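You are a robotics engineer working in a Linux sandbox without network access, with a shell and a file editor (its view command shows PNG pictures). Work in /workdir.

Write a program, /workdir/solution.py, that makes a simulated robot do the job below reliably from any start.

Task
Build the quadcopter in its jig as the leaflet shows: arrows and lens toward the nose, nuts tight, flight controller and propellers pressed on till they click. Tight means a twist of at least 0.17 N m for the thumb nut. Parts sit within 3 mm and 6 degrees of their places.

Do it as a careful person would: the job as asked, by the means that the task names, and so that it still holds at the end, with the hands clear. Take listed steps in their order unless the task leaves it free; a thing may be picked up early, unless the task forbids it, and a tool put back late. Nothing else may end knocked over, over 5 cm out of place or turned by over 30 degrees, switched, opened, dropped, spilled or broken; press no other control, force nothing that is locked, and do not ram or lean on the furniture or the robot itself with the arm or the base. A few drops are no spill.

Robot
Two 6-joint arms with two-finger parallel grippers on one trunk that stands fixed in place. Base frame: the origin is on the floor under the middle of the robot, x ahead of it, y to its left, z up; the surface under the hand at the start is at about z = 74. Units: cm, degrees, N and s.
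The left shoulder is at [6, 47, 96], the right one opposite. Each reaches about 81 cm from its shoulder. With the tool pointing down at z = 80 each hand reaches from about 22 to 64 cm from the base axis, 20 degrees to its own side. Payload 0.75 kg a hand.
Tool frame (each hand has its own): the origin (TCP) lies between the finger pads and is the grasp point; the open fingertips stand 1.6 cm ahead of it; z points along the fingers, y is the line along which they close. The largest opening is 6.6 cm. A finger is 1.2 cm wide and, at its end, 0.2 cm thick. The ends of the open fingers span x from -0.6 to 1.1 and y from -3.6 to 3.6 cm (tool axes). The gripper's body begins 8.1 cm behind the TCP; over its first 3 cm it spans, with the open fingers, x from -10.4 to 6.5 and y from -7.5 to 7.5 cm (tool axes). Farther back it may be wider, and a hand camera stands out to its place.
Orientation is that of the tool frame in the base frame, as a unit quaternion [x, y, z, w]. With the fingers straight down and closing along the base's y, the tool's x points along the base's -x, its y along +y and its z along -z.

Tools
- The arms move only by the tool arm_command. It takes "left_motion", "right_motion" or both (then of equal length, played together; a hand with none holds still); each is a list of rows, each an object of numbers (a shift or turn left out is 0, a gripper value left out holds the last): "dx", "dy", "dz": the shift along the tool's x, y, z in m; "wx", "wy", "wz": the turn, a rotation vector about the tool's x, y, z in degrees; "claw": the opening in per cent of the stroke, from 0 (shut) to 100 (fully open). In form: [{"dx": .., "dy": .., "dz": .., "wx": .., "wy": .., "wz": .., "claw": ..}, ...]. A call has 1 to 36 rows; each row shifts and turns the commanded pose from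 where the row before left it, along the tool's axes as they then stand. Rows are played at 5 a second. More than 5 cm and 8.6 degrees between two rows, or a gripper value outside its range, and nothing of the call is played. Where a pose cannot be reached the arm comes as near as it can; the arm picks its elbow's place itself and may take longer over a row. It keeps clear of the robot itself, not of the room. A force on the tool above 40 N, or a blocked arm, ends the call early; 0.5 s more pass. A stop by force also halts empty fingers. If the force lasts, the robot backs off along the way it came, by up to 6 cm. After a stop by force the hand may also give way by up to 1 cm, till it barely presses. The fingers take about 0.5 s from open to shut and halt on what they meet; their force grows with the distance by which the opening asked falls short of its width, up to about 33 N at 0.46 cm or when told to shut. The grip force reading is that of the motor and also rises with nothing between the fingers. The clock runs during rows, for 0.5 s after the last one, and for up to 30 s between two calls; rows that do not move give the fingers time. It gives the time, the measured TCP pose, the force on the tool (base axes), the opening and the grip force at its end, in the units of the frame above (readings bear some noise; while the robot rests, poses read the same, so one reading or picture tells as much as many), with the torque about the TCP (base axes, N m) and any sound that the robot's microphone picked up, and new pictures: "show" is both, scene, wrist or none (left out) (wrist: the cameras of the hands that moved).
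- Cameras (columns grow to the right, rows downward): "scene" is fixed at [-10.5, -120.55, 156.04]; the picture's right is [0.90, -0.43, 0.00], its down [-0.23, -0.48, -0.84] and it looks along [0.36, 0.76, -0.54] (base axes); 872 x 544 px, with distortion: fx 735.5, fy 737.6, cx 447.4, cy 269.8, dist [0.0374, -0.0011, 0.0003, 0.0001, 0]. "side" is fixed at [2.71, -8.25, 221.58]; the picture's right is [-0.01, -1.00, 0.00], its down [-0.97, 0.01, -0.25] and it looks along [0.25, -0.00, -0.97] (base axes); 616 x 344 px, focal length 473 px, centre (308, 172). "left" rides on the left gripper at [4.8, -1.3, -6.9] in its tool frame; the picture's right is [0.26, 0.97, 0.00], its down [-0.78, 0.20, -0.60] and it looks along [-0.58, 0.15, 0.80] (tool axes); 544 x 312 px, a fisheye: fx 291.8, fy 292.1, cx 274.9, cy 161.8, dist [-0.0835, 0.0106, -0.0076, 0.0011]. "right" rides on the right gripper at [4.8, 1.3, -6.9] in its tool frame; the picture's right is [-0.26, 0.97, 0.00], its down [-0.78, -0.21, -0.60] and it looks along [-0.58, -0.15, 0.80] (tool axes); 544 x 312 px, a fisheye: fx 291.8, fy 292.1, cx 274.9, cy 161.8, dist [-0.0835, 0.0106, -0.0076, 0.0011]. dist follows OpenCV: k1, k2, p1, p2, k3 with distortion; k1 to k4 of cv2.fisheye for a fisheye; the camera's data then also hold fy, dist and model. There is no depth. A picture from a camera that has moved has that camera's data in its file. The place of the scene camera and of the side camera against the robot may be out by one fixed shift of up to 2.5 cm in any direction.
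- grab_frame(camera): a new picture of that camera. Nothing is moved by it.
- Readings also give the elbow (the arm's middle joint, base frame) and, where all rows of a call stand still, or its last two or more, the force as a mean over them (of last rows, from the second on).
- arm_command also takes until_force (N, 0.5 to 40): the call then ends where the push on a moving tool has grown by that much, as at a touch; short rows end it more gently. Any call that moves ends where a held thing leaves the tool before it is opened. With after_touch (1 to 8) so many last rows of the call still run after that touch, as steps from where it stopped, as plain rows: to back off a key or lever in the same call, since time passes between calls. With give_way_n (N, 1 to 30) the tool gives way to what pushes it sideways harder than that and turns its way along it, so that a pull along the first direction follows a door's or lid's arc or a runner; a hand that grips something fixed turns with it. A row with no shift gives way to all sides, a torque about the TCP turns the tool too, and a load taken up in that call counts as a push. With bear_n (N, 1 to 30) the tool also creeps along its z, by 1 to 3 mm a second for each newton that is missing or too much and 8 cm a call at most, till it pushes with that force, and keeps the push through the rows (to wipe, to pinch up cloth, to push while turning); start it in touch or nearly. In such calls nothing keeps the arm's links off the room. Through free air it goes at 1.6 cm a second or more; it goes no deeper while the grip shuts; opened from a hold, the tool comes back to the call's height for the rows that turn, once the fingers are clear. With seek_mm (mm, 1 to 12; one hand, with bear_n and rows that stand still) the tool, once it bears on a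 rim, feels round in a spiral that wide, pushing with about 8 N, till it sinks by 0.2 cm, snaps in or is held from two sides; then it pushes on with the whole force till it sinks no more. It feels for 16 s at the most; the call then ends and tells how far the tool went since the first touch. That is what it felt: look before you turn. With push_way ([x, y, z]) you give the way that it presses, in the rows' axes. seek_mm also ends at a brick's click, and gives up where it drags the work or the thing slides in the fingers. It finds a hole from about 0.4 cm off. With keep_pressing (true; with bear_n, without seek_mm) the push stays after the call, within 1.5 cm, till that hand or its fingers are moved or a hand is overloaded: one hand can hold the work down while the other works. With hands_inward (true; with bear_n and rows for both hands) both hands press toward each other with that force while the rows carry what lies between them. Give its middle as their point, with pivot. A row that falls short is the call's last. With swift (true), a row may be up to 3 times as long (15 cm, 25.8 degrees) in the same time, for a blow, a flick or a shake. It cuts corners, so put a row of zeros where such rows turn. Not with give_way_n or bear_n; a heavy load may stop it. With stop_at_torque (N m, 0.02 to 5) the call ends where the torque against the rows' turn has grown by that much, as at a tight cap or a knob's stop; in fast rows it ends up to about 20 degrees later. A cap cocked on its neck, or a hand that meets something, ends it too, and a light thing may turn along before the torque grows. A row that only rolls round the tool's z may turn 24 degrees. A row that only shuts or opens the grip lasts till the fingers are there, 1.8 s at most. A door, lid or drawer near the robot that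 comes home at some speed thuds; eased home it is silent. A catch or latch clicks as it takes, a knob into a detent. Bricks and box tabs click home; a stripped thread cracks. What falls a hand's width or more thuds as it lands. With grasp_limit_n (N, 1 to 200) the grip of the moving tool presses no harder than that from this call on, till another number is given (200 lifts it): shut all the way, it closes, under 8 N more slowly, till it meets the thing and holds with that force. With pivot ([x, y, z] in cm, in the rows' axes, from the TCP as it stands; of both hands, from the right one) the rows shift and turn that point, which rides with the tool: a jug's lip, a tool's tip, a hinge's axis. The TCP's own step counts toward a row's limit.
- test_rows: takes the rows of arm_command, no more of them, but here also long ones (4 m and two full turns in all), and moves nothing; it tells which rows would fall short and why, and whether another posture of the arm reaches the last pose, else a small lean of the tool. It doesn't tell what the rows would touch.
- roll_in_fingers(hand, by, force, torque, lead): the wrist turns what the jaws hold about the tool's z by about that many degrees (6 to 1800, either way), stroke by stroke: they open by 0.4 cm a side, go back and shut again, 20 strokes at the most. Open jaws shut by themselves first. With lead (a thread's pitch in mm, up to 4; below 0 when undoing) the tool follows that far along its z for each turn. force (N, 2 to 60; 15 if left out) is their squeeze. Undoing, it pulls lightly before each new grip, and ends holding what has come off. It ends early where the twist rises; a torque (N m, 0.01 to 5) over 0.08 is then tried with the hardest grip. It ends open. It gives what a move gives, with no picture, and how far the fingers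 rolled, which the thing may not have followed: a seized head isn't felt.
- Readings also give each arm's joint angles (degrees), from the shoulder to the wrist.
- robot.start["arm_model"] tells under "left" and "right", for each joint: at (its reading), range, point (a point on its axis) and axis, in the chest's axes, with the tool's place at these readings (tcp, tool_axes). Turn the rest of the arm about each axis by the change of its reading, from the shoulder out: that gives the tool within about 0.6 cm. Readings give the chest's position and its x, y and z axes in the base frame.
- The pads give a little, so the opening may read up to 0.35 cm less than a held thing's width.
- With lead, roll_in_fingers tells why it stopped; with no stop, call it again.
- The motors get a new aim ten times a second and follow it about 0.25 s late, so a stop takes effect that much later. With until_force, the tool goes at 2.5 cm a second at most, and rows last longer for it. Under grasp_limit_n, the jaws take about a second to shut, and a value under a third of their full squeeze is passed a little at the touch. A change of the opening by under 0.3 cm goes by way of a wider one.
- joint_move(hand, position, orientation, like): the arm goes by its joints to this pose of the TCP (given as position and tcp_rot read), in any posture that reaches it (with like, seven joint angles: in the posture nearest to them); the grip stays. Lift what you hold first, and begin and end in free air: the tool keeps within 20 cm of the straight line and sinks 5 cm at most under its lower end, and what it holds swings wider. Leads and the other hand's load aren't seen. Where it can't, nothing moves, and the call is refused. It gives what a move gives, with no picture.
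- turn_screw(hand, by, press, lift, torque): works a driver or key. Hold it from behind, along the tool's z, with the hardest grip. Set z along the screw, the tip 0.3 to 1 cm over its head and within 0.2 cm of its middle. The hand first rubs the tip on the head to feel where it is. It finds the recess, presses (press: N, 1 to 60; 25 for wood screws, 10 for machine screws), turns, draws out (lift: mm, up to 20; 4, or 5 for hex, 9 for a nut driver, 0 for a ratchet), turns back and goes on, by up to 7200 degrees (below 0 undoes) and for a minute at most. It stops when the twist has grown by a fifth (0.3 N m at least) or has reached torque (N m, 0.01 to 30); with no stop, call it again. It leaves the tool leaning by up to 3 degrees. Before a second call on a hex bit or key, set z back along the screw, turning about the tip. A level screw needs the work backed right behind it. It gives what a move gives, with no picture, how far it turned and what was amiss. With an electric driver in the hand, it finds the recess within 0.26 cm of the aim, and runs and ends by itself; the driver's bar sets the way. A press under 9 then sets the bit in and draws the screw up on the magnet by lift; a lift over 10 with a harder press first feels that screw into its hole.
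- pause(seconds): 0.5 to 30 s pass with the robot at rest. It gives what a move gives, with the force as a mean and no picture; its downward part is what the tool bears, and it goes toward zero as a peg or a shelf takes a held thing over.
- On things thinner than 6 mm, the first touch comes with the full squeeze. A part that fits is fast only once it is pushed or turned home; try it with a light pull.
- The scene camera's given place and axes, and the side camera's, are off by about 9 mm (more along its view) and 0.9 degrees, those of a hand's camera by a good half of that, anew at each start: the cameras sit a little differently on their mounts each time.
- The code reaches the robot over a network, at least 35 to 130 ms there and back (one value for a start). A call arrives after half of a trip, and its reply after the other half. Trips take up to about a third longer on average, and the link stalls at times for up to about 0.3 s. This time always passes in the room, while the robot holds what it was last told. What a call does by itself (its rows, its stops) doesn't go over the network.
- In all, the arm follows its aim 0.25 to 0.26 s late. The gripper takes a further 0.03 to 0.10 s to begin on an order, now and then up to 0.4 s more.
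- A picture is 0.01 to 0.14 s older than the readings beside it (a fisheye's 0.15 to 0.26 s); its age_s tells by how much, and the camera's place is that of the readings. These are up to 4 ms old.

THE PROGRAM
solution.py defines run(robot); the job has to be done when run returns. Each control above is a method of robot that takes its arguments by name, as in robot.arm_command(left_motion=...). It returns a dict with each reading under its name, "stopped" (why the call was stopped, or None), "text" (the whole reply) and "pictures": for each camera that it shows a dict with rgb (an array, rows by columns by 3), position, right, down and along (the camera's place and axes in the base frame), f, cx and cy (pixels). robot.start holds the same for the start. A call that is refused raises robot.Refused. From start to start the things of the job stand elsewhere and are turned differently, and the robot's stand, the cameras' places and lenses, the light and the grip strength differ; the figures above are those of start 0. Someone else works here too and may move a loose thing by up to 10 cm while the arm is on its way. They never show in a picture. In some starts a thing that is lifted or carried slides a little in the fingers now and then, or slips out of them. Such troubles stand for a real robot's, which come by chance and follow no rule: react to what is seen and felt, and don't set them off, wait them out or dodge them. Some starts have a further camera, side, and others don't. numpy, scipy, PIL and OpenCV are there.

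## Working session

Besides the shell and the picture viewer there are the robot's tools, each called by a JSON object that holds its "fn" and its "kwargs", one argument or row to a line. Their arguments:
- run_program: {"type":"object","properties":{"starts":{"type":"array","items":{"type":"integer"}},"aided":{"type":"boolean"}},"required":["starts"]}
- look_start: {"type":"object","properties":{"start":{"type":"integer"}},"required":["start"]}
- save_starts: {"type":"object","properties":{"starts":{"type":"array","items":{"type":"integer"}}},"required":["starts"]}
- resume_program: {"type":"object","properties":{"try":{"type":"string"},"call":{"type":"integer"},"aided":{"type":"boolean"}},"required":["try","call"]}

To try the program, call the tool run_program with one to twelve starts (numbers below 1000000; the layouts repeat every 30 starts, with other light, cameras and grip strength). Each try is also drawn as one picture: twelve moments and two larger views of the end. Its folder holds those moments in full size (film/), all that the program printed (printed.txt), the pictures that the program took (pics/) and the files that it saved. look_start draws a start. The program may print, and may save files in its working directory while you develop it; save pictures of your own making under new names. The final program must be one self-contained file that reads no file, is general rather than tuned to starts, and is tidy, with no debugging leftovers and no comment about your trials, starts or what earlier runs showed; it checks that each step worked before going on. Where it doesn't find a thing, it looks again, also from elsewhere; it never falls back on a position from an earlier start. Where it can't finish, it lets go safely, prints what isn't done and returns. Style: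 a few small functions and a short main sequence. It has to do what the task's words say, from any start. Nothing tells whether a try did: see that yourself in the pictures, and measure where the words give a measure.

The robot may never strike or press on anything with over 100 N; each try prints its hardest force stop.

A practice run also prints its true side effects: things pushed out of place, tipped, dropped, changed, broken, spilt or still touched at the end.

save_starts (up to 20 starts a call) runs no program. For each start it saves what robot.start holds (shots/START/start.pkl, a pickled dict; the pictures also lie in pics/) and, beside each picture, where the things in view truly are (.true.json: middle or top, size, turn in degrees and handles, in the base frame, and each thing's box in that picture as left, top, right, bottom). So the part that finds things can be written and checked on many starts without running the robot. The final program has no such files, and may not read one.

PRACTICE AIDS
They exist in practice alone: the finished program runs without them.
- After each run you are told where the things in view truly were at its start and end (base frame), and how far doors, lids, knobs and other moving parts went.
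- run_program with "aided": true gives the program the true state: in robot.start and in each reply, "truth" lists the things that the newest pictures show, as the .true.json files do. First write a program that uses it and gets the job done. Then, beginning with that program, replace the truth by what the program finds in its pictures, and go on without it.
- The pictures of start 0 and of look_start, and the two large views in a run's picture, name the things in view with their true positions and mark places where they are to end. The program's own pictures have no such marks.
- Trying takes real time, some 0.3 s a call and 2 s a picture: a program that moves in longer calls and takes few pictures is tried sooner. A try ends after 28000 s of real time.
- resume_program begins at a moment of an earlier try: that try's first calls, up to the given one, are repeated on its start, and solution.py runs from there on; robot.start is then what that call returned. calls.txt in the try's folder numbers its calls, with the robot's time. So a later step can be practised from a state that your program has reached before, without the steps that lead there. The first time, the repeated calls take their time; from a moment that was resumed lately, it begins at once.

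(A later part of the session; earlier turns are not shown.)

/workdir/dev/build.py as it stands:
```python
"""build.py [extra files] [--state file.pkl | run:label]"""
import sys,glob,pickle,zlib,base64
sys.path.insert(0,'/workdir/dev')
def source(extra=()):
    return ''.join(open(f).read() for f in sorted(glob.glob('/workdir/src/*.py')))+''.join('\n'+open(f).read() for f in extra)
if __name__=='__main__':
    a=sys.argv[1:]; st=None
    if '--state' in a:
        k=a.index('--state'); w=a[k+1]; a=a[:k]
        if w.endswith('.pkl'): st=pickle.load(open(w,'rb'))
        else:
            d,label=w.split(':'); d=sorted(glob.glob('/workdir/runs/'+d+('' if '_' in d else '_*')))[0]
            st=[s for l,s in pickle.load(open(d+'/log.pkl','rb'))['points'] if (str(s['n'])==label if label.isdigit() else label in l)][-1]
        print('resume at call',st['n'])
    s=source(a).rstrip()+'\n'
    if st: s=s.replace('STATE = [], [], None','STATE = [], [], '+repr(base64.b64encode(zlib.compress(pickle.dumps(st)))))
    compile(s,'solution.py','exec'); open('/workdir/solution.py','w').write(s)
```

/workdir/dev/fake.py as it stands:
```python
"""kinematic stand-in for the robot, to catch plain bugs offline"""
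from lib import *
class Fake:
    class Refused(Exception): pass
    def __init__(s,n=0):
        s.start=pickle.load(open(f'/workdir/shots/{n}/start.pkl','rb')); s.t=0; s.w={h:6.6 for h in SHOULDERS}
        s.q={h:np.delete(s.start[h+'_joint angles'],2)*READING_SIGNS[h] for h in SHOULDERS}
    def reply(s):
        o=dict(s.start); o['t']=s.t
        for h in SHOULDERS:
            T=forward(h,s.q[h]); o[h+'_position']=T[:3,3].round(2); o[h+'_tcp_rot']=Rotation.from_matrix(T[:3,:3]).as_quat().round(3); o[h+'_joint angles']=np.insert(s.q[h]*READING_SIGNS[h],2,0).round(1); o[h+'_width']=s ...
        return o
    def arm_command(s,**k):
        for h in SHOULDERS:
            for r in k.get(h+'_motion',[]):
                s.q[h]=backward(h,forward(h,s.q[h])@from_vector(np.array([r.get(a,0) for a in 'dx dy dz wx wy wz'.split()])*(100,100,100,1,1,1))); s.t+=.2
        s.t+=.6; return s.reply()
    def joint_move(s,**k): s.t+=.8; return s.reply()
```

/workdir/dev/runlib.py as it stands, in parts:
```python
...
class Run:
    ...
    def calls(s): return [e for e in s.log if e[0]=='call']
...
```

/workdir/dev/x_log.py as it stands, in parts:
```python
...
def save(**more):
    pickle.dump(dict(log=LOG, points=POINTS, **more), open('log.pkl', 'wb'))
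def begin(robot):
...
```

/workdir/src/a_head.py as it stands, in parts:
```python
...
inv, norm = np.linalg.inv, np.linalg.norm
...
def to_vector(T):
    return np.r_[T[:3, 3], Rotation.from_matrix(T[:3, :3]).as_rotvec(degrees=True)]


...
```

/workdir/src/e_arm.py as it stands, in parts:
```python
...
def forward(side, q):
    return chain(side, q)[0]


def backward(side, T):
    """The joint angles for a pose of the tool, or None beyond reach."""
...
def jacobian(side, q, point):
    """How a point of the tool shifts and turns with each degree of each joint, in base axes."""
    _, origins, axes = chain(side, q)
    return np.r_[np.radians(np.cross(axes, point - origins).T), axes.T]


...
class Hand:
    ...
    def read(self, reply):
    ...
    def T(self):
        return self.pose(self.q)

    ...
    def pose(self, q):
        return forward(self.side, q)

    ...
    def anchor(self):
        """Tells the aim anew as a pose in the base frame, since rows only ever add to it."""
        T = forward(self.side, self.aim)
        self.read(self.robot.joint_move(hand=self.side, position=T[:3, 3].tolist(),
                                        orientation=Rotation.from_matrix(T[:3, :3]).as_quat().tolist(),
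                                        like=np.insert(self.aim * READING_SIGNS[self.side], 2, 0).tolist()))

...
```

```bash
cd /workdir && cat > dev/x_e4.py <<'E'

def run(robot):
    robot, bench = begin(robot)
    try:
        hand = bench.active
        def cmd(*rows, **k):
            hand.read(robot.arm_command(right_motion=[dict(zip(('dx','dy','dz'), np.array(r) / 1000.)) for r in rows], **k))
            return forward('right', hand.raw)
        T0 = cmd((0,0,-30), (0,0,0)); q0 = hand.raw
        def show(tag, T): print(tag, (to_vector(inv(T0) @ T) * (10,10,10,1,1,1)).round(2), (hand.raw - q0).round(2), hand.reply['right_contact_force'], hand.reply['t'])
        for k in range(5): show('zero', cmd((0,0,0)))
        for k in range(40): show(f'x+ {0.25*(k+1)}', cmd((.25,0,0)))
        for k in range(40): show(f'x- {10-0.25*(k+1)}', cmd((-.25,0,0)))
        for k in range(8):
            show('out ', cmd((10,0,0))); show('back', cmd((-10,0,0)))
            if k < 3:
                for j in range(3): show('zero', cmd((0,0,0)))
        for k in range(6):
            show('up  ', cmd(*[(0,0,-2)] * 5)); show('down', cmd(*[(0,0,1)] * 10))
        for k in range(6):
            cmd((5,5,-10)); hand.anchor(); show('jm  ', forward('right', hand.raw))
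    finally:
        save()
E
python3 dev/build.py dev/x_log.py dev/x_e4.py --state 011:hover
```

```text
resume at call 137
```

{"fn": "resume_program", "kwargs": {
  "try": "011_start0",
  "call": 137
}}

```text
start 0: the program ran to its end; ended at 336 s after 135 calls; force stops 0; side effects: quad spacer1 is still touched; quad spacer1 does not stay where it was left; picture: runs/014_start0/film.png
truly, at the start (base frame, cm): orange motor arm middle [38.1, 34.8, 75.8], turned 149.0 degrees; silver motor arm middle [30.1, 16.3, 76.3], turned 80.0 degrees; orange motor arm middle [36.8, 18.7, 76.3], turned 94.0 degrees; silver motor arm middle [48.6, 27.8, 75.8], turned -101.0 degrees; power board middle [28.4, -36.1, 74.8], turned 180.0 degrees; nose camera middle [64.3, -47.7, 75.4], turned -128.0 degrees; red spacer middle [29.1, -14.6, 75.3], turned 91.0 degrees; red spacer middle [46.9, -24.5, 75.3], turned 97.0 degrees; red spacer middle [61.3, -4.8, 75.3], turned -32.0 degrees; red spacer middle [31.6, -46.4, 75.3], turned 108.0 degrees; top plate middle [47.4, -60.9, 74.7], turned 50.0 degrees; orange propeller middle [65.9, 20.4, 74.9], turned 138.0 degrees; white propeller middle [41.0, -26.8, 74.9], turned -26.0 degrees; orange propeller middle [54.6, -46.6, 74.9], turned 142.0 degrees; white propeller middle [41.7, 4.8, 74.9], turned 90.0 degrees; flight controller middle [33.2, -23.6, 74.6], turned 28.0 degrees
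truly, at the end (base frame, cm): orange motor arm middle [38.1, 34.8, 75.8], turned 149.0 degrees; silver motor arm middle [30.1, 16.3, 76.3], turned 80.0 degrees; orange motor arm middle [36.8, 18.7, 76.3], turned 94.0 degrees; silver motor arm middle [48.6, 27.8, 75.8], turned -101.0 degrees; power board middle [28.4, -36.1, 74.8], turned 180.0 degrees; nose camera middle [64.3, -47.7, 75.4], turned -128.0 degrees; red spacer middle [29.1, -14.6, 75.3], turned 91.0 degrees; red spacer middle [48.6, -10.5, 82.3], turned 96.0 degrees; red spacer middle [61.3, -4.8, 75.3], turned -32.0 degrees; red spacer middle [31.6, -46.4, 75.3], turned 108.0 degrees; top plate middle [47.4, -60.9, 74.7], turned 50.0 degrees; orange propeller middle [65.9, 20.4, 74.9], turned 138.0 degrees; white propeller middle [41.0, -26.8, 74.9], turned -26.0 degrees; orange propeller middle [54.6, -46.6, 74.9], turned 142.0 degrees; white propeller middle [41.7, 4.8, 74.9], turned 90.0 degrees; flight controller middle [33.2, -23.6, 74.6], turned 28.0 degrees
7, -1.7] 297.9
back [  1.98   1.44 -10.12  -0.81  -0.67   0.42] [ 0.18 -1.57  0.99  0.08 -0.48  0.62] [-10.8, -8.4, -1.2] 298.7
out  [ 4.9  -2.75  2.19 -0.18 -0.12  0.6 ] [ 0.16 -1.69  3.58  0.06 -2.11  0.67] [11.5, 8.1, -2.9] 299.4
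back [  1.35   1.01 -10.45  -0.83  -0.7    0.46] [ 0.1  -1.59  0.97  0.08 -0.47  0.58] [-10.0, -8.3, -0.1] 300.2
out  [ 4.25 -3.58  2.86 -0.19 -0.13  0.61] [ 0.06 -1.72  3.78  0.05 -2.29  0.57] [11.2, 8.7, -1.4] 301.0
back [ 0.8   1.99 -9.47 -0.84 -0.69  0.44] [ 0.13 -1.23  0.48  0.08 -0.34  0.6 ] [-9.5, -8.0, -0.1] 301.7
up   [  0.61   1.96 -16.31  -0.6   -0.49   0.38] [ 0.09 -1.07 -1.13  0.06  1.43  0.56] [-9.4, -7.0, -0.5] 303.3
down [ -1.22   3.25 -11.4   -1.15  -1.05   0.45] [ 0.08 -1.09 -0.13  0.04 -0.34  0.58] [2.9, 2.8, 2.1] 305.9
up   [  1.18  -0.27 -11.76  -0.28  -0.2    0.4 ] [-0.   -1.08 -0.22  0.05  0.97  0.45] [-5.9, -3.6, -1.6] 307.4
down [ -2.07   3.07 -12.95  -1.24  -1.07   0.45] [-0.02 -1.09 -0.43  0.08 -0.13  0.48] [0.2, 2.0, 1.6] 310.0
up   [ -0.01   1.02 -16.23  -0.54  -0.44   0.38] [-0.02 -1.06 -1.12  0.05  1.49  0.45] [-9.9, -7.1, -0.8] 311.6
down [ -2.81   3.8  -14.69  -1.35  -1.23   0.43] [-0.02 -1.02 -0.9   0.04  0.09  0.49] [-0.7, -0.4, 2.9] 314.1
up   [ -0.06   0.73 -14.44  -0.49  -0.39   0.4 ] [-0.03 -0.99 -0.91  0.04  1.27  0.44] [-1.8, -1.0, -1.9] 315.7
down [-1.38  1.47 -9.4  -0.89 -0.82  0.47] [-0.05 -1.01  0.1   0.02 -0.3   0.46] [-3.7, -2.7, -0.1] 318.3
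up   [  1.25  -0.79 -10.65  -0.17  -0.09   0.47] [-0.03 -1.01 -0.14  0.05  0.97  0.49] [-6.3, -4.6, -2.3] 319.8
down [ -2.14   2.15 -10.45  -1.1   -0.99   0.48] [-0.06 -1.03 -0.07  0.04 -0.39  0.45] [5.6, 4.3, 1.5] 322.4
up   [  0.68  -0.42 -12.29  -0.28  -0.17   0.48] [-0.06 -1.01 -0.45  0.06  1.15  0.48] [-6.7, -5.4, -1.7] 324.0
down [ -2.43   2.41 -11.86  -1.15  -1.04   0.48] [-0.07 -1.03 -0.32  0.04 -0.2   0.46] [5.0, 2.7, 1.3] 326.5
jm   [-1.7   4.84 14.21 -1.37 -1.29  0.37] [ 0.27  0.08  2.59  0.04 -4.56  0.53] [1.2, 2.3, 2.8] 328.2
jm   [-1.11  5.07 14.76 -1.36 -1.22  0.36] [ 0.32  0.09  2.67  0.1  -4.6   0.54] [0.8, 1.4, 2.5] 329.7
jm   [-1.48  5.02 13.94 -1.38 -1.27  0.43] [ 0.29  0.07  2.57  0.07 -4.52  0.6 ] [1.7, 1.1, 2.4] 331.3
jm   [-1.79  4.99 13.72 -1.41 -1.28  0.38] [ 0.26  0.08  2.51  0.08 -4.5   0.52] [0.7, 2.5, 3.5] 332.8
jm   [-1.69  5.13 14.52 -1.41 -1.3   0.43] [ 0.29  0.12  2.57  0.06 -4.62  0.59] [1.3, 1.8, 2.4] 334.4
jm   [-1.84  5.34 14.3  -1.42 -1.31  0.42] [ 0.29  0.17  2.45  0.07 -4.56  0.59] [1.3, 1.6, 2.0] 336.0
```

```bash
cd /workdir && head -125 runs/014_start0/printed.txt
```

```text
zero [-0.09  0.03 -0.21  0.01 -0.06  0.04] [ 0.01 -0.02 -0.   -0.05 -0.01  0.06] [-2.4, -2.3, -2.2] 218.0
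zero [-0.18  0.04 -0.43 -0.06 -0.05  0.11] [-0.01 -0.05  0.02  0.   -0.05  0.1 ] [-2.2, -1.6, -2.2] 218.8
zero [-0.23  0.23 -0.73 -0.1  -0.09  0.11] [-0.   -0.07 -0.01  0.   -0.05  0.1 ] [-2.1, -1.4, -2.9] 219.6
zero [-0.31  0.24 -0.93 -0.11 -0.1   0.11] [-0.01 -0.08 -0.03  0.   -0.04  0.1 ] [-1.6, -1.7, -2.5] 220.3
zero [-0.41  0.26 -1.03 -0.11 -0.11  0.11] [-0.02 -0.06 -0.08  0.   -0.01  0.1 ] [-2.4, -0.1, -0.9] 221.1
x+ 0.25 [-0.51  0.28 -1.24 -0.11 -0.16  0.1 ] [-0.01 -0.08 -0.09 -0.04 -0.02  0.11] [-1.0, -1.0, -1.8] 221.8
x+ 0.5 [-0.92  0.52 -1.65 -0.21 -0.25  0.11] [-0.02 -0.1  -0.13 -0.04 -0.09  0.1 ] [3.7, 2.6, -1.5] 222.6
x+ 0.75 [-0.93  0.53 -1.75 -0.25 -0.23  0.18] [-0.04 -0.11 -0.12  0.01 -0.11  0.14] [3.5, 2.2, -1.7] 223.4
x+ 1.0 [-1.38  1.1  -1.69 -0.37 -0.4   0.21] [-0.02 -0.11 -0.11 -0.03 -0.32  0.21] [7.4, 5.5, -0.3] 224.2
x+ 1.25 [-1.46  1.19 -1.69 -0.4  -0.41  0.27] [-0.02 -0.1  -0.13 -0.02 -0.34  0.26] [7.4, 6.1, -1.1] 225.0
x+ 1.5 [-1.45  1.07 -1.7  -0.41 -0.42  0.28] [-0.03 -0.14 -0.05 -0.02 -0.39  0.26] [6.9, 5.9, -1.4] 225.8
x+ 1.75 [-1.3   0.97 -1.19 -0.39 -0.41  0.33] [-0.02 -0.15  0.06 -0.03 -0.47  0.31] [10.3, 7.7, -0.4] 226.6
x+ 2.0 [-1.23  0.87 -1.19 -0.37 -0.39  0.33] [-0.02 -0.16  0.09 -0.03 -0.46  0.31] [10.2, 8.0, -0.1] 227.3
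x+ 2.25 [-0.14 -0.51  1.8  -0.14 -0.14  0.35] [-0.04 -0.21  0.75  0.   -0.73  0.29] [12.4, 9.5, -1.0] 228.1
x+ 2.5 [-0.14 -0.51  1.7  -0.14 -0.14  0.35] [-0.04 -0.22  0.75  0.   -0.72  0.29] [4.6, 3.2, -1.9] 228.8
x+ 2.75 [-0.13 -0.51  1.5  -0.15 -0.14  0.35] [-0.04 -0.24  0.75  0.   -0.71  0.29] [3.4, 2.9, -1.4] 229.6
x+ 3.0 [-0.19 -0.31  1.38 -0.17 -0.21  0.45] [-0.02 -0.26  0.75 -0.03 -0.77  0.41] [11.1, 8.3, -0.7] 230.4
x+ 3.25 [ 0.69 -1.2   2.74 -0.09 -0.08  0.46] [-0.02 -0.41  1.31  0.01 -1.01  0.4 ] [12.2, 9.5, -2.0] 231.1
x+ 3.5 [ 0.81 -1.23  2.64 -0.1  -0.09  0.46] [-0.02 -0.46  1.39  0.01 -1.05  0.4 ] [12.4, 9.4, -1.7] 231.9
x+ 3.75 [ 0.81 -1.23  2.54 -0.1  -0.09  0.46] [-0.02 -0.47  1.38  0.01 -1.05  0.4 ] [11.2, 9.4, -1.5] 232.7
x+ 4.0 [ 0.91 -1.24  2.45 -0.1  -0.09  0.46] [-0.01 -0.49  1.4   0.01 -1.03  0.4 ] [12.0, 8.1, -1.5] 233.4
x+ 4.25 [ 0.93 -1.26  2.35 -0.11 -0.1   0.46] [-0.01 -0.52  1.44  0.01 -1.06  0.4 ] [11.2, 8.8, -1.7] 234.2
x+ 4.5 [ 1.22 -1.5   2.27 -0.06 -0.05  0.46] [-0.01 -0.56  1.49  0.01 -1.    0.41] [4.2, 3.9, -2.3] 235.0
x+ 4.75 [ 1.22 -1.6   2.17 -0.03 -0.03  0.46] [-0.02 -0.55  1.46  0.01 -0.95  0.41] [3.6, 2.8, -1.9] 235.7
x+ 5.0 [ 0.86 -1.24  1.95 -0.16 -0.14  0.46] [-0.02 -0.59  1.48  0.01 -1.11  0.4 ] [10.0, 7.9, -1.5] 236.5
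x+ 5.25 [ 0.93 -1.23  1.95 -0.13 -0.17  0.45] [ 0.   -0.6   1.51 -0.02 -1.12  0.41] [10.3, 7.2, -2.2] 237.3
x+ 5.5 [ 1.29 -1.56  1.78 -0.07 -0.06  0.46] [-0.01 -0.63  1.53  0.01 -1.    0.41] [3.7, 2.7, -2.5] 238.0
x+ 5.75 [ 1.07 -1.26  1.66 -0.16 -0.08  0.46] [-0.02 -0.61  1.47  0.06 -1.03  0.4 ] [8.8, 6.3, -0.5] 238.8
x+ 6.0 [ 1.46 -1.6   2.59 -0.14 -0.08  0.51] [-0.01 -0.7   1.82  0.05 -1.28  0.45] [12.7, 9.1, -0.4] 239.6
x+ 6.25 [ 1.42 -1.49  1.88 -0.22 -0.15  0.51] [-0.01 -0.81  1.89  0.05 -1.34  0.45] [10.9, 8.7, -1.9] 240.3
x+ 6.5 [ 1.72 -1.73  1.5  -0.17 -0.16  0.5 ] [ 0.01 -0.9   1.99  0.02 -1.32  0.46] [11.8, 9.6, -2.7] 241.1
x+ 6.75 [ 1.81 -1.74  1.41 -0.17 -0.15  0.5 ] [ 0.01 -0.92  2.    0.02 -1.31  0.46] [11.9, 8.5, -1.1] 241.9
x+ 7.0 [ 1.9  -1.75  1.41 -0.16 -0.14  0.5 ] [ 0.02 -0.92  2.01  0.02 -1.3   0.47] [11.2, 9.1, -1.8] 242.6
x+ 7.25 [ 2.02 -1.78  1.31 -0.18 -0.14  0.55] [ 0.02 -0.98  2.09  0.03 -1.34  0.52] [8.0, 6.3, -1.4] 243.4
x+ 7.5 [ 2.02 -1.76  1.11 -0.21 -0.14  0.5 ] [ 0.01 -1.    2.1   0.06 -1.35  0.46] [8.1, 6.7, -1.5] 244.2
x+ 7.75 [ 2.14 -1.67  1.02 -0.22 -0.13  0.49] [ 0.02 -1.01  2.1   0.06 -1.34  0.46] [7.0, 4.7, -1.3] 244.9
x+ 8.0 [ 2.15 -1.67  0.82 -0.22 -0.14  0.49] [ 0.02 -1.03  2.1   0.06 -1.33  0.46] [7.9, 5.1, -0.5] 245.7
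x+ 8.25 [ 2.17 -1.58  0.73 -0.24 -0.15  0.6 ] [ 0.03 -1.04  2.09  0.07 -1.33  0.57] [10.4, 7.8, -1.6] 246.5
x+ 8.5 [ 2.39 -1.5   0.63 -0.23 -0.15  0.58] [ 0.06 -1.07  2.12  0.06 -1.33  0.59] [10.0, 8.1, -0.2] 247.2
x+ 8.75 [ 2.51 -1.52  0.54 -0.23 -0.16  0.58] [ 0.06 -1.1   2.18  0.06 -1.35  0.59] [10.6, 8.2, -1.3] 248.0
x+ 9.0 [ 2.51 -1.52  0.54 -0.23 -0.16  0.58] [ 0.06 -1.1   2.18  0.06 -1.35  0.59] [10.3, 7.3, -1.5] 248.8
x+ 9.25 [ 2.62 -1.44  0.45 -0.24 -0.15  0.58] [ 0.07 -1.11  2.18  0.06 -1.35  0.6 ] [8.9, 7.5, -0.7] 249.5
x+ 9.5 [ 3.09 -1.83  2.18 -0.2  -0.17  0.57] [ 0.1  -1.2   2.67  0.03 -1.74  0.61] [12.1, 9.5, -1.2] 250.3
x+ 9.75 [ 3.61 -2.56  1.61 -0.23 -0.17  0.63] [ 0.08 -1.5   3.12  0.05 -1.91  0.64] [11.6, 8.7, -0.4] 251.1
x+ 10.0 [ 3.65 -2.49  1.51 -0.25 -0.19  0.63] [ 0.09 -1.52  3.15  0.05 -1.95  0.64] [11.2, 8.7, -1.1] 251.8
x- 9.75 [ 4.5  -2.2   1.57 -0.17 -0.11  0.59] [ 0.17 -1.52  3.15  0.06 -1.83  0.68] [2.7, 2.4, -2.0] 252.6
x- 9.5 [ 4.53 -2.11  1.37 -0.19 -0.12  0.59] [ 0.17 -1.53  3.13  0.06 -1.83  0.69] [4.0, 1.5, -1.0] 253.3
x- 9.25 [ 4.71 -2.22  1.27 -0.17 -0.1   0.59] [ 0.18 -1.57  3.19  0.06 -1.82  0.69] [1.4, 1.5, -2.7] 254.1
x- 9.0 [ 5.02 -2.16  1.09 -0.1  -0.07  0.57] [ 0.22 -1.56  3.12  0.03 -1.69  0.71] [-1.0, -0.1, -2.6] 254.9
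x- 8.75 [ 4.95 -2.05  0.88 -0.14 -0.06  0.57] [ 0.2  -1.55  3.07  0.07 -1.67  0.7 ] [0.1, 0.1, -3.4] 255.7
x- 8.5 [ 4.98 -1.96  0.68 -0.16 -0.07  0.57] [ 0.21 -1.57  3.06  0.07 -1.67  0.71] [0.0, 0.7, -2.1] 256.4
x- 8.25 [ 5.21 -2.58  0.41 -0.05  0.02  0.58] [ 0.19 -1.61  3.09  0.06 -1.51  0.7 ] [-1.9, -2.0, -2.1] 257.2
x- 8.0 [ 5.14 -2.46  0.11 -0.06  0.    0.58] [ 0.19 -1.6   3.02  0.06 -1.47  0.7 ] [-3.5, -2.3, -2.5] 257.9
x- 7.75 [ 5.   -2.13 -0.61 -0.12 -0.04  0.57] [ 0.2  -1.62  2.91  0.07 -1.42  0.7 ] [-5.0, -3.5, -2.2] 258.7
x- 7.5 [ 4.86 -1.93 -0.82 -0.16 -0.08  0.57] [ 0.2  -1.61  2.86  0.07 -1.43  0.71] [1.0, 0.0, -2.0] 259.5
x- 7.25 [ 4.87 -1.93 -1.01 -0.17 -0.09  0.57] [ 0.2  -1.63  2.86  0.07 -1.42  0.71] [-4.7, -3.8, -2.1] 260.2
x- 7.0 [ 4.86 -1.91 -1.11 -0.16 -0.08  0.57] [ 0.2  -1.62  2.82  0.07 -1.38  0.71] [-5.0, -3.4, -1.2] 261.0
x- 6.75 [ 4.81 -1.82 -1.33 -0.19 -0.11  0.57] [ 0.2  -1.64  2.82  0.07 -1.4   0.71] [-4.1, -3.4, -2.0] 261.8
x- 6.5 [ 4.73 -1.7  -1.53 -0.2  -0.17  0.56] [ 0.21 -1.66  2.81  0.04 -1.42  0.72] [-4.0, -1.9, -1.6] 262.6
x- 6.25 [ 4.96 -1.75 -1.83 -0.18 -0.09  0.56] [ 0.21 -1.65  2.74  0.07 -1.28  0.72] [-4.5, -4.1, -2.4] 263.3
x- 6.0 [ 4.55 -1.37 -2.85 -0.28 -0.18  0.56] [ 0.2  -1.67  2.58  0.07 -1.24  0.71] [-6.6, -4.8, -1.7] 264.1
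x- 5.75 [ 4.47 -1.25 -3.05 -0.29 -0.19  0.56] [ 0.21 -1.66  2.51  0.07 -1.21  0.72] [-5.8, -4.0, -2.2] 264.8
x- 5.5 [ 4.38 -1.25 -3.25 -0.31 -0.21  0.56] [ 0.2  -1.67  2.5   0.07 -1.2   0.71] [-5.7, -4.0, -2.3] 265.6
x- 5.25 [ 4.22 -1.03 -3.37 -0.33 -0.28  0.55] [ 0.21 -1.67  2.47  0.04 -1.24  0.72] [-4.4, -4.2, -1.5] 266.4
x- 5.0 [ 4.03 -1.2  -3.88 -0.32 -0.28  0.56] [ 0.19 -1.67  2.38  0.03 -1.14  0.71] [-5.9, -5.7, -2.8] 267.1
x- 4.75 [ 3.86 -1.07 -4.09 -0.34 -0.3   0.56] [ 0.18 -1.65  2.3   0.03 -1.11  0.71] [-5.4, -3.8, -0.8] 267.9
x- 4.5 [ 3.79 -0.97 -4.19 -0.36 -0.32  0.56] [ 0.19 -1.65  2.28  0.03 -1.12  0.71] [-6.1, -5.3, -1.5] 268.7
x- 4.25 [ 3.27 -0.18 -5.92 -0.55 -0.44  0.55] [ 0.18 -1.67  1.98  0.07 -1.02  0.71] [-8.4, -5.8, -1.2] 269.5
x- 4.0 [ 3.09  0.3  -7.74 -0.6  -0.5   0.48] [ 0.2  -1.68  1.66  0.07 -0.77  0.67] [-9.7, -6.7, -0.4] 270.2
x- 3.75 [ 3.01  0.41 -7.85 -0.61 -0.55  0.47] [ 0.21 -1.69  1.65  0.03 -0.79  0.68] [-8.5, -6.9, -1.0] 271.0
x- 3.5 [ 2.59  1.04 -8.98 -0.74 -0.61  0.47] [ 0.2  -1.65  1.36  0.07 -0.68  0.67] [-11.3, -7.2, -0.7] 271.8
x- 3.25 [ 2.48  1.07 -9.07 -0.73 -0.61  0.47] [ 0.2  -1.62  1.28  0.07 -0.62  0.67] [-7.4, -5.5, -0.6] 272.6
x- 3.0 [ 2.39  1.08 -9.08 -0.74 -0.62  0.47] [ 0.19 -1.61  1.27  0.07 -0.63  0.67] [-3.4, -2.9, 0.7] 273.4
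x- 2.75 [ 2.3   1.08 -9.08 -0.75 -0.63  0.48] [ 0.19 -1.61  1.26  0.07 -0.64  0.67] [-4.3, -2.9, -0.1] 274.1
x- 2.5 [ 2.3   1.08 -9.08 -0.75 -0.63  0.48] [ 0.19 -1.61  1.26  0.07 -0.64  0.67] [-8.0, -6.4, -0.4] 274.9
x- 2.25 [ 1.97  1.04 -9.01 -0.74 -0.68  0.48] [ 0.17 -1.57  1.21  0.03 -0.64  0.66] [-10.6, -8.6, 0.2] 275.7
x- 2.0 [ 1.89  1.16 -9.12 -0.79 -0.68  0.49] [ 0.16 -1.58  1.2   0.06 -0.67  0.65] [-10.3, -8.7, -0.4] 276.4
x- 1.75 [ 1.78  1.18 -9.13 -0.79 -0.68  0.49] [ 0.16 -1.55  1.14  0.06 -0.64  0.65] [-9.1, -7.1, -0.6] 277.2
x- 1.5 [ 1.89  1.06 -9.5  -0.74 -0.62  0.44] [ 0.15 -1.52  1.03  0.07 -0.47  0.6 ] [-10.8, -8.1, -0.5] 278.0
x- 1.25 [ 1.77  1.07 -9.52 -0.74 -0.65  0.44] [ 0.15 -1.53  1.03  0.05 -0.5   0.6 ] [-10.0, -7.9, -0.3] 278.8
x- 1.0 [ 1.07  1.56 -9.95 -0.77 -0.68  0.44] [ 0.13 -1.34  0.6   0.04 -0.3   0.6 ] [-10.6, -9.2, -1.2] 279.5
x- 0.75 [ 0.99  1.65 -9.96 -0.79 -0.7   0.44] [ 0.13 -1.33  0.58  0.04 -0.31  0.6 ] [-10.5, -7.2, 0.1] 280.3
x- 0.5 [ 0.81  1.67 -9.97 -0.81 -0.72  0.45] [ 0.12 -1.32  0.55  0.04 -0.33  0.6 ] [-9.7, -8.6, 0.0] 281.0
x- 0.25 [  0.72   1.8  -10.17  -0.79  -0.7    0.44] [ 0.12 -1.25  0.38  0.04 -0.2   0.6 ] [-11.1, -8.9, -0.5] 281.8
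x- 0.0 [  0.62   1.8  -10.18  -0.8   -0.71   0.45] [ 0.12 -1.24  0.37  0.04 -0.21  0.6 ] [-10.9, -8.8, -1.0] 282.6
out  [ 4.12 -1.64  2.04 -0.16 -0.09  0.58] [ 0.18 -1.29  2.8   0.06 -1.7   0.69] [11.8, 8.7, -0.9] 283.4
back [ 1.61  1.4  -9.22 -0.7  -0.58  0.44] [ 0.15 -1.33  0.72  0.07 -0.3   0.61] [-10.1, -8.0, -0.8] 284.1
zero [ 1.21  1.23 -9.54 -0.74 -0.61  0.46] [ 0.11 -1.34  0.69  0.08 -0.3   0.59] [-8.7, -8.1, -0.1] 284.9
zero [ 1.13  1.35 -9.65 -0.75 -0.62  0.46] [ 0.11 -1.32  0.62  0.08 -0.27  0.59] [-9.8, -7.4, -0.8] 285.6
zero [ 0.86  1.48 -9.77 -0.78 -0.69  0.45] [ 0.11 -1.31  0.59  0.04 -0.32  0.59] [-8.6, -6.6, -0.6] 286.4
out  [ 3.41 -2.06  1.4  -0.18 -0.11  0.62] [ 0.1  -1.29  2.69  0.05 -1.61  0.65] [11.9, 9.4, -1.6] 287.2
back [  0.99   1.76 -11.17  -0.8   -0.72   0.48] [ 0.14 -1.36  0.4   0.03 -0.12  0.66] [-10.1, -7.3, -0.4] 287.9
zero [  0.89   1.89 -11.16  -0.8   -0.72   0.48] [ 0.14 -1.31  0.31  0.03 -0.08  0.66] [-10.3, -7.7, -0.5] 288.7
zero [  0.8    1.89 -11.27  -0.81  -0.73   0.49] [ 0.13 -1.31  0.3   0.03 -0.08  0.66] [-10.0, -7.7, -0.1] 289.5
zero [  0.67   1.93 -11.28  -0.79  -0.77   0.48] [ 0.14 -1.29  0.26 -0.   -0.07  0.66] [-9.2, -6.6, -1.5] 290.2
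out  [ 4.94 -1.87  1.79 -0.2  -0.13  0.62] [ 0.22 -1.56  3.26  0.06 -1.94  0.76] [11.6, 8.5, -2.1] 291.0
back [  0.25   1.27 -10.11  -0.83  -0.72   0.48] [ 0.05 -1.3   0.51  0.06 -0.31  0.56] [-10.5, -8.0, -0.5] 291.8
zero [ -0.23   1.3  -10.23  -0.87  -0.72   0.45] [ 0.   -1.23  0.35  0.08 -0.25  0.49] [-10.9, -7.9, -1.0] 292.5
zero [ -0.14   1.5  -10.03  -0.86  -0.71   0.44] [ 0.02 -1.18  0.3   0.08 -0.23  0.5 ] [-10.2, -8.2, -0.1] 293.3
zero [ -0.23   1.51 -10.04  -0.87  -0.72   0.45] [ 0.02 -1.18  0.29  0.08 -0.23  0.49] [-10.1, -7.5, -0.5] 294.1
out  [ 3.85 -1.82  1.53 -0.17 -0.11  0.6 ] [ 0.15 -1.31  2.75  0.05 -1.64  0.68] [12.1, 10.0, -0.9] 294.8
back [ 1.3   1.02 -9.45 -0.72 -0.61  0.4 ] [ 0.11 -1.39  0.78  0.06 -0.34  0.53] [-10.2, -8.6, -1.1] 295.6
out  [ 5.83 -2.57  2.03 -0.18 -0.11  0.61] [ 0.24 -1.83  3.82  0.07 -2.2   0.76] [11.6, 8.9, -0.8] 296.4
back [  2.44   1.   -10.49  -0.81  -0.69   0.36] [ 0.18 -1.79  1.33  0.07 -0.61  0.56] [-11.2, -8.5, -0.2] 297.1
out  [ 5.85 -3.58  1.44 -0.18 -0.12  0.6 ] [ 0.17 -2.08  4.17  0.06 -2.32  0.67] [11.9, 8.7, -1.7] 297.9
back [  1.98   1.44 -10.12  -0.81  -0.67   0.42] [ 0.18 -1.57  0.99  0.08 -0.48  0.62] [-10.8, -8.4, -1.2] 298.7
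out  [ 4.9  -2.75  2.19 -0.18 -0.12  0.6 ] [ 0.16 -1.69  3.58  0.06 -2.11  0.67] [11.5, 8.1, -2.9] 299.4
back [  1.35   1.01 -10.45  -0.83  -0.7    0.46] [ 0.1  -1.59  0.97  0.08 -0.47  0.58] [-10.0, -8.3, -0.1] 300.2
out  [ 4.25 -3.58  2.86 -0.19 -0.13  0.61] [ 0.06 -1.72  3.78  0.05 -2.29  0.57] [11.2, 8.7, -1.4] 301.0
back [ 0.8   1.99 -9.47 -0.84 -0.69  0.44] [ 0.13 -1.23  0.48  0.08 -0.34  0.6 ] [-9.5, -8.0, -0.1] 301.7
up   [  0.61   1.96 -16.31  -0.6   -0.49   0.38] [ 0.09 -1.07 -1.13  0.06  1.43  0.56] [-9.4, -7.0, -0.5] 303.3
down [ -1.22   3.25 -11.4   -1.15  -1.05   0.45] [ 0.08 -1.09 -0.13  0.04 -0.34  0.58] [2.9, 2.8, 2.1] 305.9
up   [  1.18  -0.27 -11.76  -0.28  -0.2    0.4 ] [-0.   -1.08 -0.22  0.05  0.97  0.45] [-5.9, -3.6, -1.6] 307.4
down [ -2.07   3.07 -12.95  -1.24  -1.07   0.45] [-0.02 -1.09 -0.43  0.08 -0.13  0.48] [0.2, 2.0, 1.6] 310.0
up   [ -0.01   1.02 -16.23  -0.54  -0.44   0.38] [-0.02 -1.06 -1.12  0.05  1.49  0.45] [-9.9, -7.1, -0.8] 311.6
down [ -2.81   3.8  -14.69  -1.35  -1.23   0.43] [-0.02 -1.02 -0.9   0.04  0.09  0.49] [-0.7, -0.4, 2.9] 314.1
up   [ -0.06   0.73 -14.44  -0.49  -0.39   0.4 ] [-0.03 -0.99 -0.91  0.04  1.27  0.44] [-1.8, -1.0, -1.9] 315.7
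down [-1.38  1.47 -9.4  -0.89 -0.82  0.47] [-0.05 -1.01  0.1   0.02 -0.3   0.46] [-3.7, -2.7, -0.1] 318.3
up   [  1.25  -0.79 -10.65  -0.17  -0.09   0.47] [-0.03 -1.01 -0.14  0.05  0.97  0.49] [-6.3, -4.6, -2.3] 319.8
down [ -2.14   2.15 -10.45  -1.1   -0.99   0.48] [-0.06 -1.03 -0.07  0.04 -0.39  0.45] [5.6, 4.3, 1.5] 322.4
up   [  0.68  -0.42 -12.29  -0.28  -0.17   0.48] [-0.06 -1.01 -0.45  0.06  1.15  0.48] [-6.7, -5.4, -1.7] 324.0
down [ -2.43   2.41 -11.86  -1.15  -1.04   0.48] [-0.07 -1.03 -0.32  0.04 -0.2   0.46] [5.0, 2.7, 1.3] 326.5
jm   [-1.7   4.84 14.21 -1.37 -1.29  0.37] [ 0.27  0.08  2.59  0.04 -4.56  0.53] [1.2, 2.3, 2.8] 328.2
jm   [-1.11  5.07 14.76 -1.36 -1.22  0.36] [ 0.32  0.09  2.67  0.1  -4.6   0.54] [0.8, 1.4, 2.5] 329.7
jm   [-1.48  5.02 13.94 -1.38 -1.27  0.43] [ 0.29  0.07  2.57  0.07 -4.52  0.6 ] [1.7, 1.1, 2.4] 331.3
```

```bash
cd /workdir && cat > /tmp/an.py <<'E'
import sys; sys.path.insert(0,'/workdir/dev')
from runlib import *
r=Run('014'); b=Run('011').bench('hover'); h=b.hands[1]; A=forward('right',h.aim); A0=A.copy()
for e in r.calls():
    _,n,name,k,o=e
    if name=='arm_command':
        for row in k['right_motion']: A=A@pose(np.array([row.get(x,0) for x in ('dx','dy','dz')])*100)
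    else: A=A0.copy()
    h.read(o); aim=backward('right',A); J=jacobian('right',h.raw,forward('right',h.raw)[:3,3]).copy(); J[:3]*=180/np.pi/100
    tau=-J.T@np.r_[o['right_contact_force'],o['right_wrist_torque']]
    print(n,name[:3],(aim-h.raw).round(2),tau.round(2), o['right_wrist_torque'])
E
python3 /tmp/an.py | awk 'NR<50 || NR>84'
```

```text
138 arm [-0.18 -1.85 -0.56  0.08 -0.13  0.37] [-0.32 -1.64 -1.7  -0.05 -0.82  0.03] [0.03, -0.06, 0.03]
139 arm [-0.19 -1.83 -0.56  0.12 -0.12  0.31] [ 0.08 -1.57 -1.45  0.12 -0.64  0.05] [-0.02, -0.03, 0.05]
140 arm [-0.17 -1.8  -0.58  0.08 -0.09  0.27] [-0.14 -1.46 -1.26  0.02 -0.48  0.04] [0.02, -0.05, 0.04]
141 arm [-0.18 -1.78 -0.55  0.07 -0.08  0.27] [-0.19 -1.83 -1.41  0.02 -0.43  0.04] [0.01, -0.06, 0.04]
142 arm [-0.17 -1.77 -0.53  0.07 -0.09  0.27] [ 0.09 -1.59 -1.25  0.1  -0.4   0.07] [0.03, -0.04, 0.07]
143 arm [-0.17 -1.79 -0.47  0.08 -0.12  0.27] [-0.85 -0.68 -0.72 -0.24 -0.36  0.03] [-0.01, -0.04, 0.03]
144 arm [-0.15 -1.82 -0.37  0.11 -0.15  0.28] [-0.01 -1.07 -0.79  0.07 -0.19  0.08] [0.04, -0.07, 0.08]
145 arm [-0.12 -1.86 -0.23  0.12 -0.13  0.3 ] [ 0.17 -0.44  0.61  0.1   0.84  0.04] [-0.07, 0.04, 0.04]
146 arm [-0.08 -1.89 -0.14  0.07 -0.17  0.28] [ 0.23 -0.59  0.46  0.15  0.76  0.08] [-0.07, 0.03, 0.08]
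147 arm [-0.09 -1.95 -0.05  0.11  0.    0.23] [0.22 0.73 2.14 0.1  1.77 0.07] [-0.06, 0.04, 0.07]
148 arm [-0.07 -2.01  0.07  0.09 -0.03  0.19] [-0.02  0.39  2.08  0.06  1.93  0.05] [-0.05, -0.05, 0.05]
149 arm [-0.04 -2.02  0.09  0.1  -0.02  0.21] [-0.12  0.14  1.83 -0.03  1.8   0.06] [-0.02, 0.01, 0.06]
150 arm [-0.03 -2.06  0.06  0.1   0.01  0.17] [0.33 1.09 3.05 0.14 2.53 0.05] [-0.06, 0.0, 0.05]
151 arm [-0.01 -2.11  0.14  0.1  -0.05  0.19] [0.16 1.21 3.12 0.06 2.5  0.06] [-0.08, 0.05, 0.06]
152 arm [ 0.02 -2.11 -0.43  0.08  0.18  0.23] [0.35 1.09 3.62 0.1  3.09 0.01] [-0.05, 0.01, 0.01]
153 arm [ 0.04 -2.15 -0.33  0.08  0.13  0.24] [ 0.18 -0.44  0.88  0.13  1.15  0.09] [-0.01, -0.03, 0.09]
154 arm [ 0.06 -2.19 -0.23  0.08  0.07  0.26] [-0.06 -0.28  0.74  0.03  0.92  0.03] [-0.02, -0.04, 0.03]
155 arm [ 0.06 -2.22 -0.14  0.11  0.08  0.16] [0.37 1.01 3.21 0.16 2.69 0.03] [-0.1, 0.03, 0.04]
156 arm [ 0.08 -2.12 -0.6   0.07  0.29  0.19] [0.24 0.48 3.28 0.07 3.02 0.05] [-0.06, 0.06, 0.05]
157 arm [ 0.09 -2.12 -0.58  0.07  0.28  0.2 ] [ 0.41  0.71  3.44  0.11  3.09 -0.  ] [-0.04, 0.01, 0.0]
158 arm [ 0.11 -2.16 -0.49  0.07  0.23  0.22] [-0.07  0.72  3.26 -0.03  2.9   0.05] [-0.04, 0.01, 0.05]
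159 arm [ 0.13 -2.19 -0.4   0.07  0.17  0.23] [0.75 0.69 3.2  0.3  2.85 0.07] [-0.07, 0.0, 0.07]
160 arm [ 0.14 -2.21 -0.35  0.07  0.16  0.25] [0.22 0.53 3.07 0.06 2.79 0.01] [-0.06, 0.04, 0.01]
161 arm [ 0.16 -2.23 -0.31  0.07  0.05  0.26] [-0.21 -0.6   0.86 -0.04  1.22  0.04] [0.02, -0.06, 0.04]
162 arm [ 0.19 -2.28 -0.18  0.07 -0.04  0.28] [ 0.06 -0.52  0.66  0.04  0.97  0.03] [0.02, -0.04, 0.03]
163 arm [ 0.21 -2.3  -0.11  0.07  0.07  0.3 ] [0.09 0.48 2.75 0.02 2.49 0.1 ] [-0.02, 0.06, 0.1]
164 arm [ 0.21 -2.34 -0.04  0.1   0.04  0.31] [0.53 0.12 2.55 0.19 2.51 0.07] [-0.01, 0.01, 0.07]
165 arm [ 0.24 -2.36  0.03  0.07 -0.13  0.33] [ 0.13 -0.83  0.51  0.08  1.    0.04] [0.03, -0.06, 0.04]
166 arm [ 0.27 -2.43  0.18  0.02 -0.14  0.35] [0.36 0.81 2.53 0.14 2.08 0.09] [-0.06, 0.05, 0.09]
167 arm [ 0.27 -2.39 -0.08  0.03  0.07  0.32] [0.59 1.43 3.83 0.17 3.08 0.05] [-0.03, 0.03, 0.05]
168 arm [ 0.29 -2.33 -0.05  0.03  0.09  0.34] [0.12 0.54 3.11 0.07 2.89 0.05] [0.02, -0.1, 0.05]
169 arm [ 0.29 -2.28 -0.06  0.07  0.02  0.34] [0.05 0.06 3.04 0.02 2.98 0.06] [-0.06, 0.05, 0.06]
170 arm [ 0.31 -2.32  0.02  0.07 -0.04  0.36] [0.54 0.89 3.35 0.15 2.86 0.08] [-0.02, 0.07, 0.08]
171 arm [ 0.32 -2.36  0.1   0.06 -0.09  0.37] [0.05 0.54 3.16 0.   2.88 0.06] [-0.01, 0.01, 0.06]
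172 arm [ 0.34 -2.36  0.11  0.05 -0.09  0.33] [0.09 0.29 2.18 0.06 2.02 0.08] [-0.03, 0.01, 0.08]
173 arm [ 0.36 -2.38  0.19  0.03 -0.13  0.41] [-0.04  0.26  2.23 -0.01  2.08  0.07] [-0.02, 0.02, 0.07]
174 arm [ 0.37 -2.42  0.28  0.02 -0.18  0.42] [0.42 0.12 1.71 0.14 1.63 0.07] [-0.02, 0.06, 0.07]
175 arm [ 0.39 -2.45  0.38  0.02 -0.23  0.44] [0.58 0.68 2.2  0.2  1.83 0.06] [-0.03, 0.03, 0.06]
176 arm [ 0.4  -2.5   0.48  0.02 -0.27  0.35] [0.31 0.41 2.77 0.1  2.52 0.07] [-0.05, 0.07, 0.07]
177 arm [ 0.4  -2.52  0.53  0.03 -0.31  0.35] [ 0.05  1.16  3.13 -0.01  2.47  0.07] [-0.06, 0.08, 0.07]
178 arm [ 0.41 -2.53  0.57  0.02 -0.33  0.37] [0.23 0.66 3.   0.09 2.64 0.06] [-0.05, 0.02, 0.06]
179 arm [ 0.43 -2.58  0.66  0.03 -0.37  0.38] [0.51 0.45 2.73 0.14 2.47 0.05] [-0.02, 0.06, 0.05]
180 arm [ 0.43 -2.61  0.75  0.02 -0.42  0.39] [-0.07  0.76  2.69 -0.04  2.24  0.05] [-0.06, 0.06, 0.05]
181 arm [ 0.43 -2.58  0.35  0.05 -0.08  0.4 ] [0.2  0.92 3.54 0.06 3.   0.07] [-0.06, 0.05, 0.07]
182 arm [ 0.47 -2.33 -0.01  0.03  0.06  0.39] [0.37 1.27 3.57 0.1  2.83 0.06] [-0.04, 0.05, 0.06]
183 arm [ 0.48 -2.35  0.04  0.03  0.05  0.4 ] [0.22 0.84 3.27 0.09 2.76 0.07] [-0.07, 0.04, 0.07]
184 arm [ 0.38 -2.31 -0.04  0.03 -0.02  0.34] [-0.13 -0.64  0.44  0.02  0.81  0.07] [0.03, -0.08, 0.07]
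185 arm [ 0.35 -2.24 -0.12  0.02  0.02  0.32] [ 0.7  -0.02  0.86  0.32  0.92  0.09] [0.04, -0.1, 0.09]
186 arm [ 0.33 -2.16 -0.26  0.02  0.05  0.3 ] [-0.22 -1.25 -0.22 -0.02  0.45  0.08] [0.02, -0.02, 0.08]
222 arm [-0.29 -0.66 -0.84  0.04  0.02 -0.21] [-0.12 -1.6  -3.59  0.03 -2.79 -0.06] [0.0, -0.06, -0.06]
223 arm [-0.3  -0.61 -0.93  0.04  0.07 -0.23] [-0.08 -1.79 -3.62 -0.02 -2.68 -0.06] [0.09, -0.07, -0.07]
224 arm [ 0.38 -2.59  0.39  0.02 -0.19  0.35] [0.47 1.03 3.47 0.13 2.88 0.05] [-0.03, 0.04, 0.05]
225 arm [-0.34 -0.52 -1.28  0.01  0.17 -0.24] [-0.13 -1.57 -3.3  -0.04 -2.45 -0.07] [0.09, -0.08, -0.08]
226 arm [-0.29 -0.51 -1.25  0.    0.17 -0.22] [ 0.45 -1.12 -2.88  0.16 -2.29 -0.11] [0.05, -0.06, -0.11]
227 arm [-0.29 -0.53 -1.18  0.    0.14 -0.22] [-0.29 -1.56 -3.19 -0.07 -2.38 -0.06] [0.04, -0.05, -0.06]
228 arm [-0.3  -0.54 -1.15  0.04  0.19 -0.22] [-0.18 -1.31 -2.78 -0.01 -2.09 -0.08] [0.01, -0.08, -0.08]
229 arm [ 0.47 -2.59  0.51  0.03 -0.29  0.39] [0.16 0.7  3.4  0.03 3.   0.09] [-0.01, 0.04, 0.09]
230 arm [-0.32 -0.49 -0.96  0.04 -0.01 -0.29] [-0.43 -1.35 -3.11 -0.12 -2.43 -0.07] [0.03, -0.05, -0.07]
231 arm [-0.32 -0.54 -0.87  0.04 -0.05 -0.29] [-0.35 -1.43 -3.22 -0.1  -2.49 -0.06] [0.05, -0.05, -0.06]
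232 arm [-0.32 -0.53 -0.86  0.04 -0.05 -0.29] [-0.25 -1.19 -3.06 -0.08 -2.46 -0.05] [0.06, -0.03, -0.05]
233 arm [-0.32 -0.56 -0.81  0.08 -0.06 -0.29] [-0.39 -1.86 -3.15 -0.12 -2.2  -0.09] [0.03, -0.04, -0.09]
234 arm [ 0.34 -2.32 -0.06  0.02  0.04  0.28] [0.47 0.29 3.02 0.16 2.79 0.07] [-0.06, 0.07, 0.07]
235 arm [-0.23 -0.54 -1.07  0.02  0.18 -0.19] [-0.29 -1.51 -3.36 -0.08 -2.6  -0.05] [0.03, -0.02, -0.05]
236 arm [-0.19 -0.62 -0.91  0.    0.11 -0.12] [-0.46 -1.73 -3.48 -0.14 -2.57 -0.05] [0.08, -0.08, -0.06]
237 arm [-0.21 -0.67 -0.86 -0.    0.1  -0.13] [-0.08 -1.3  -3.23 -0.03 -2.6  -0.06] [0.03, 0.01, -0.06]
238 arm [-0.2  -0.67 -0.85 -0.    0.1  -0.12] [-0.34 -1.47 -3.22 -0.05 -2.5  -0.07] [-0.03, -0.04, -0.07]
239 arm [ 0.42 -2.56  0.45  0.03 -0.26  0.36] [-0.02  1.11  3.7  -0.02  3.06  0.09] [-0.05, 0.06, 0.09]
240 arm [-0.29 -0.46 -1.34  0.02  0.21 -0.16] [ 0.12 -1.87 -3.58  0.06 -2.62 -0.1 ] [0.02, -0.03, -0.1]
241 arm [ 0.32 -2.04 -0.63  0.02  0.31  0.28] [0.31 1.11 3.56 0.1  2.91 0.06] [-0.03, 0.0, 0.06]
242 arm [-0.37 -0.06 -1.89  0.01  0.48 -0.19] [-0.3  -1.39 -3.48 -0.08 -2.75 -0.09] [0.03, -0.05, -0.09]
243 arm [ 0.39 -1.79 -0.98  0.03  0.42  0.37] [0.52 0.59 3.3  0.17 2.9  0.03] [-0.05, 0.03, 0.03]
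244 arm [-0.36 -0.28 -1.55 -0.    0.34 -0.25] [-0.22 -1.91 -3.66 -0.06 -2.66 -0.07] [0.06, -0.04, -0.07]
245 arm [ 0.4  -2.19 -0.39  0.03  0.21  0.37] [ 0.61 -0.17  2.74  0.2   2.75  0.05] [-0.05, 0.06, 0.05]
246 arm [-0.28 -0.26 -1.53  0.    0.34 -0.21] [ 0.03 -1.24 -3.18  0.03 -2.54 -0.07] [0.04, -0.04, -0.07]
247 arm [ 0.51 -2.16 -0.58  0.03  0.39  0.47] [0.26 0.68 3.21 0.05 2.76 0.03] [-0.05, 0.07, 0.03]
248 arm [-0.31 -0.62 -1.04 -0.01  0.21 -0.23] [ 0.07 -1.23 -3.06  0.07 -2.46 -0.06] [0.0, -0.03, -0.06]
249 arm [-0.32 -1.15 -0.66  0.01  0.04 -0.16] [-0.34 -1.22 -2.83 -0.11 -2.23 -0.03] [0.09, -0.07, -0.04]
250 arm [-0.26 -0.76 -0.42  0.04  0.21 -0.21] [-0.08  1.49  1.53 -0.1   0.73 -0.08] [-0.05, 0.05, -0.08]
251 arm [-0.23 -1.13 -1.57  0.02  0.49 -0.05] [-0.54 -1.46 -2.05 -0.14 -1.28 -0.03] [0.03, -0.08, -0.03]
252 arm [-0.16 -0.76 -0.13 -0.   -0.01 -0.11] [-0.73  1.    0.78 -0.3   0.25 -0.06] [-0.03, 0.02, -0.06]
253 arm [-0.21 -1.15 -0.67  0.02 -0.02 -0.06] [-0.48 -1.5  -3.1  -0.16 -2.39 -0.02] [0.05, -0.01, -0.02]
254 arm [-0.17 -0.83  0.34  0.03 -0.22 -0.12] [-0.07  1.5   0.6  -0.04 -0.23 -0.01] [-0.05, 0.04, -0.01]
255 arm [-0.19 -1.22 -0.88  0.03  0.19 -0.04] [-0.17 -1.17 -0.96 -0.06 -0.31 -0.05] [0.05, -0.06, -0.05]
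256 arm [-0.14 -0.84 -0.66  0.05  0.17 -0.09] [-0.17 -0.47 -1.12 -0.04 -0.89  0.  ] [0.02, -0.02, 0.0]
257 arm [-0.2  -1.2  -1.65  0.02  0.49 -0.09] [-0.28 -1.95 -2.49 -0.04 -1.47  0.  ] [0.04, -0.06, 0.0]
258 arm [-0.12 -0.82 -0.49  0.04  0.26 -0.08] [ 0.21  1.45  2.1  -0.04  1.35 -0.05] [0.0, 0.08, -0.05]
259 arm [-0.17 -1.2  -1.34  0.01  0.32 -0.08] [-0.06 -1.69 -2.51  0.03 -1.64 -0.02] [0.03, -0.06, -0.02]
260 arm [-0.11 -0.82 -0.24  0.04  0.07 -0.09] [ 0.66  1.17  1.65  0.17  1.03 -0.03] [-0.04, 0.08, -0.03]
261 arm [ 0.25 -1.16 -1.67 -0.    0.56  0.24] [ 0.4  -0.97 -0.54  0.23  0.01  0.09] [0.02, -0.07, 0.09]
262 joi [-0.32 -0.42 -0.22  0.07 -0.01 -0.22] [-0.48  1.81  1.4  -0.22  0.43 -0.07] [-0.05, 0.02, -0.07]
263 arm [ 0.28 -0.88 -1.43  0.02  0.58  0.26] [ 0.2  -1.22 -1.9   0.17 -1.22  0.06] [0.02, -0.06, 0.06]
264 joi [-0.37 -0.43 -0.31  0.01  0.03 -0.24] [-0.23  1.53  1.07 -0.15  0.24 -0.08] [-0.04, 0.04, -0.08]
265 arm [ 0.32 -0.96 -1.13  0.06  0.26  0.38] [-0.37 -1.64 -2.84 -0.01 -1.94  0.09] [0.03, -0.06, 0.09]
266 joi [-0.34 -0.4  -0.2   0.04 -0.05 -0.29] [ 0.19  1.51  1.15 -0.    0.32 -0.05] [-0.04, 0.07, -0.05]
267 arm [ 0.31 -0.93 -1.23  0.05  0.15  0.37] [ 0.26 -2.17 -2.95  0.19 -1.78  0.06] [0.03, -0.05, 0.06]
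268 joi [-0.31 -0.41 -0.14  0.03 -0.07 -0.22] [-0.78  2.19  1.55 -0.31  0.39 -0.04] [-0.04, 0.01, -0.04]
269 arm [ 0.35 -0.94 -1.17  0.05  0.42  0.34] [-0.19 -0.67 -1.26  0.   -0.88  0.05] [0.02, -0.05, 0.05]
270 joi [-0.34 -0.46 -0.21  0.05  0.05 -0.29] [-0.25  1.55  1.21 -0.12  0.37 -0.05] [-0.06, 0.03, -0.05]
271 arm [ 0.35 -0.96 -1.16  0.07  0.26  0.39] [-0.05 -1.29 -2.69  0.07 -1.98  0.02] [0.01, -0.05, 0.02]
272 joi [-0.34 -0.5  -0.08  0.04 -0.01 -0.29] [-0.18  1.27  1.02 -0.12  0.31 -0.04] [-0.05, 0.08, -0.04]
```

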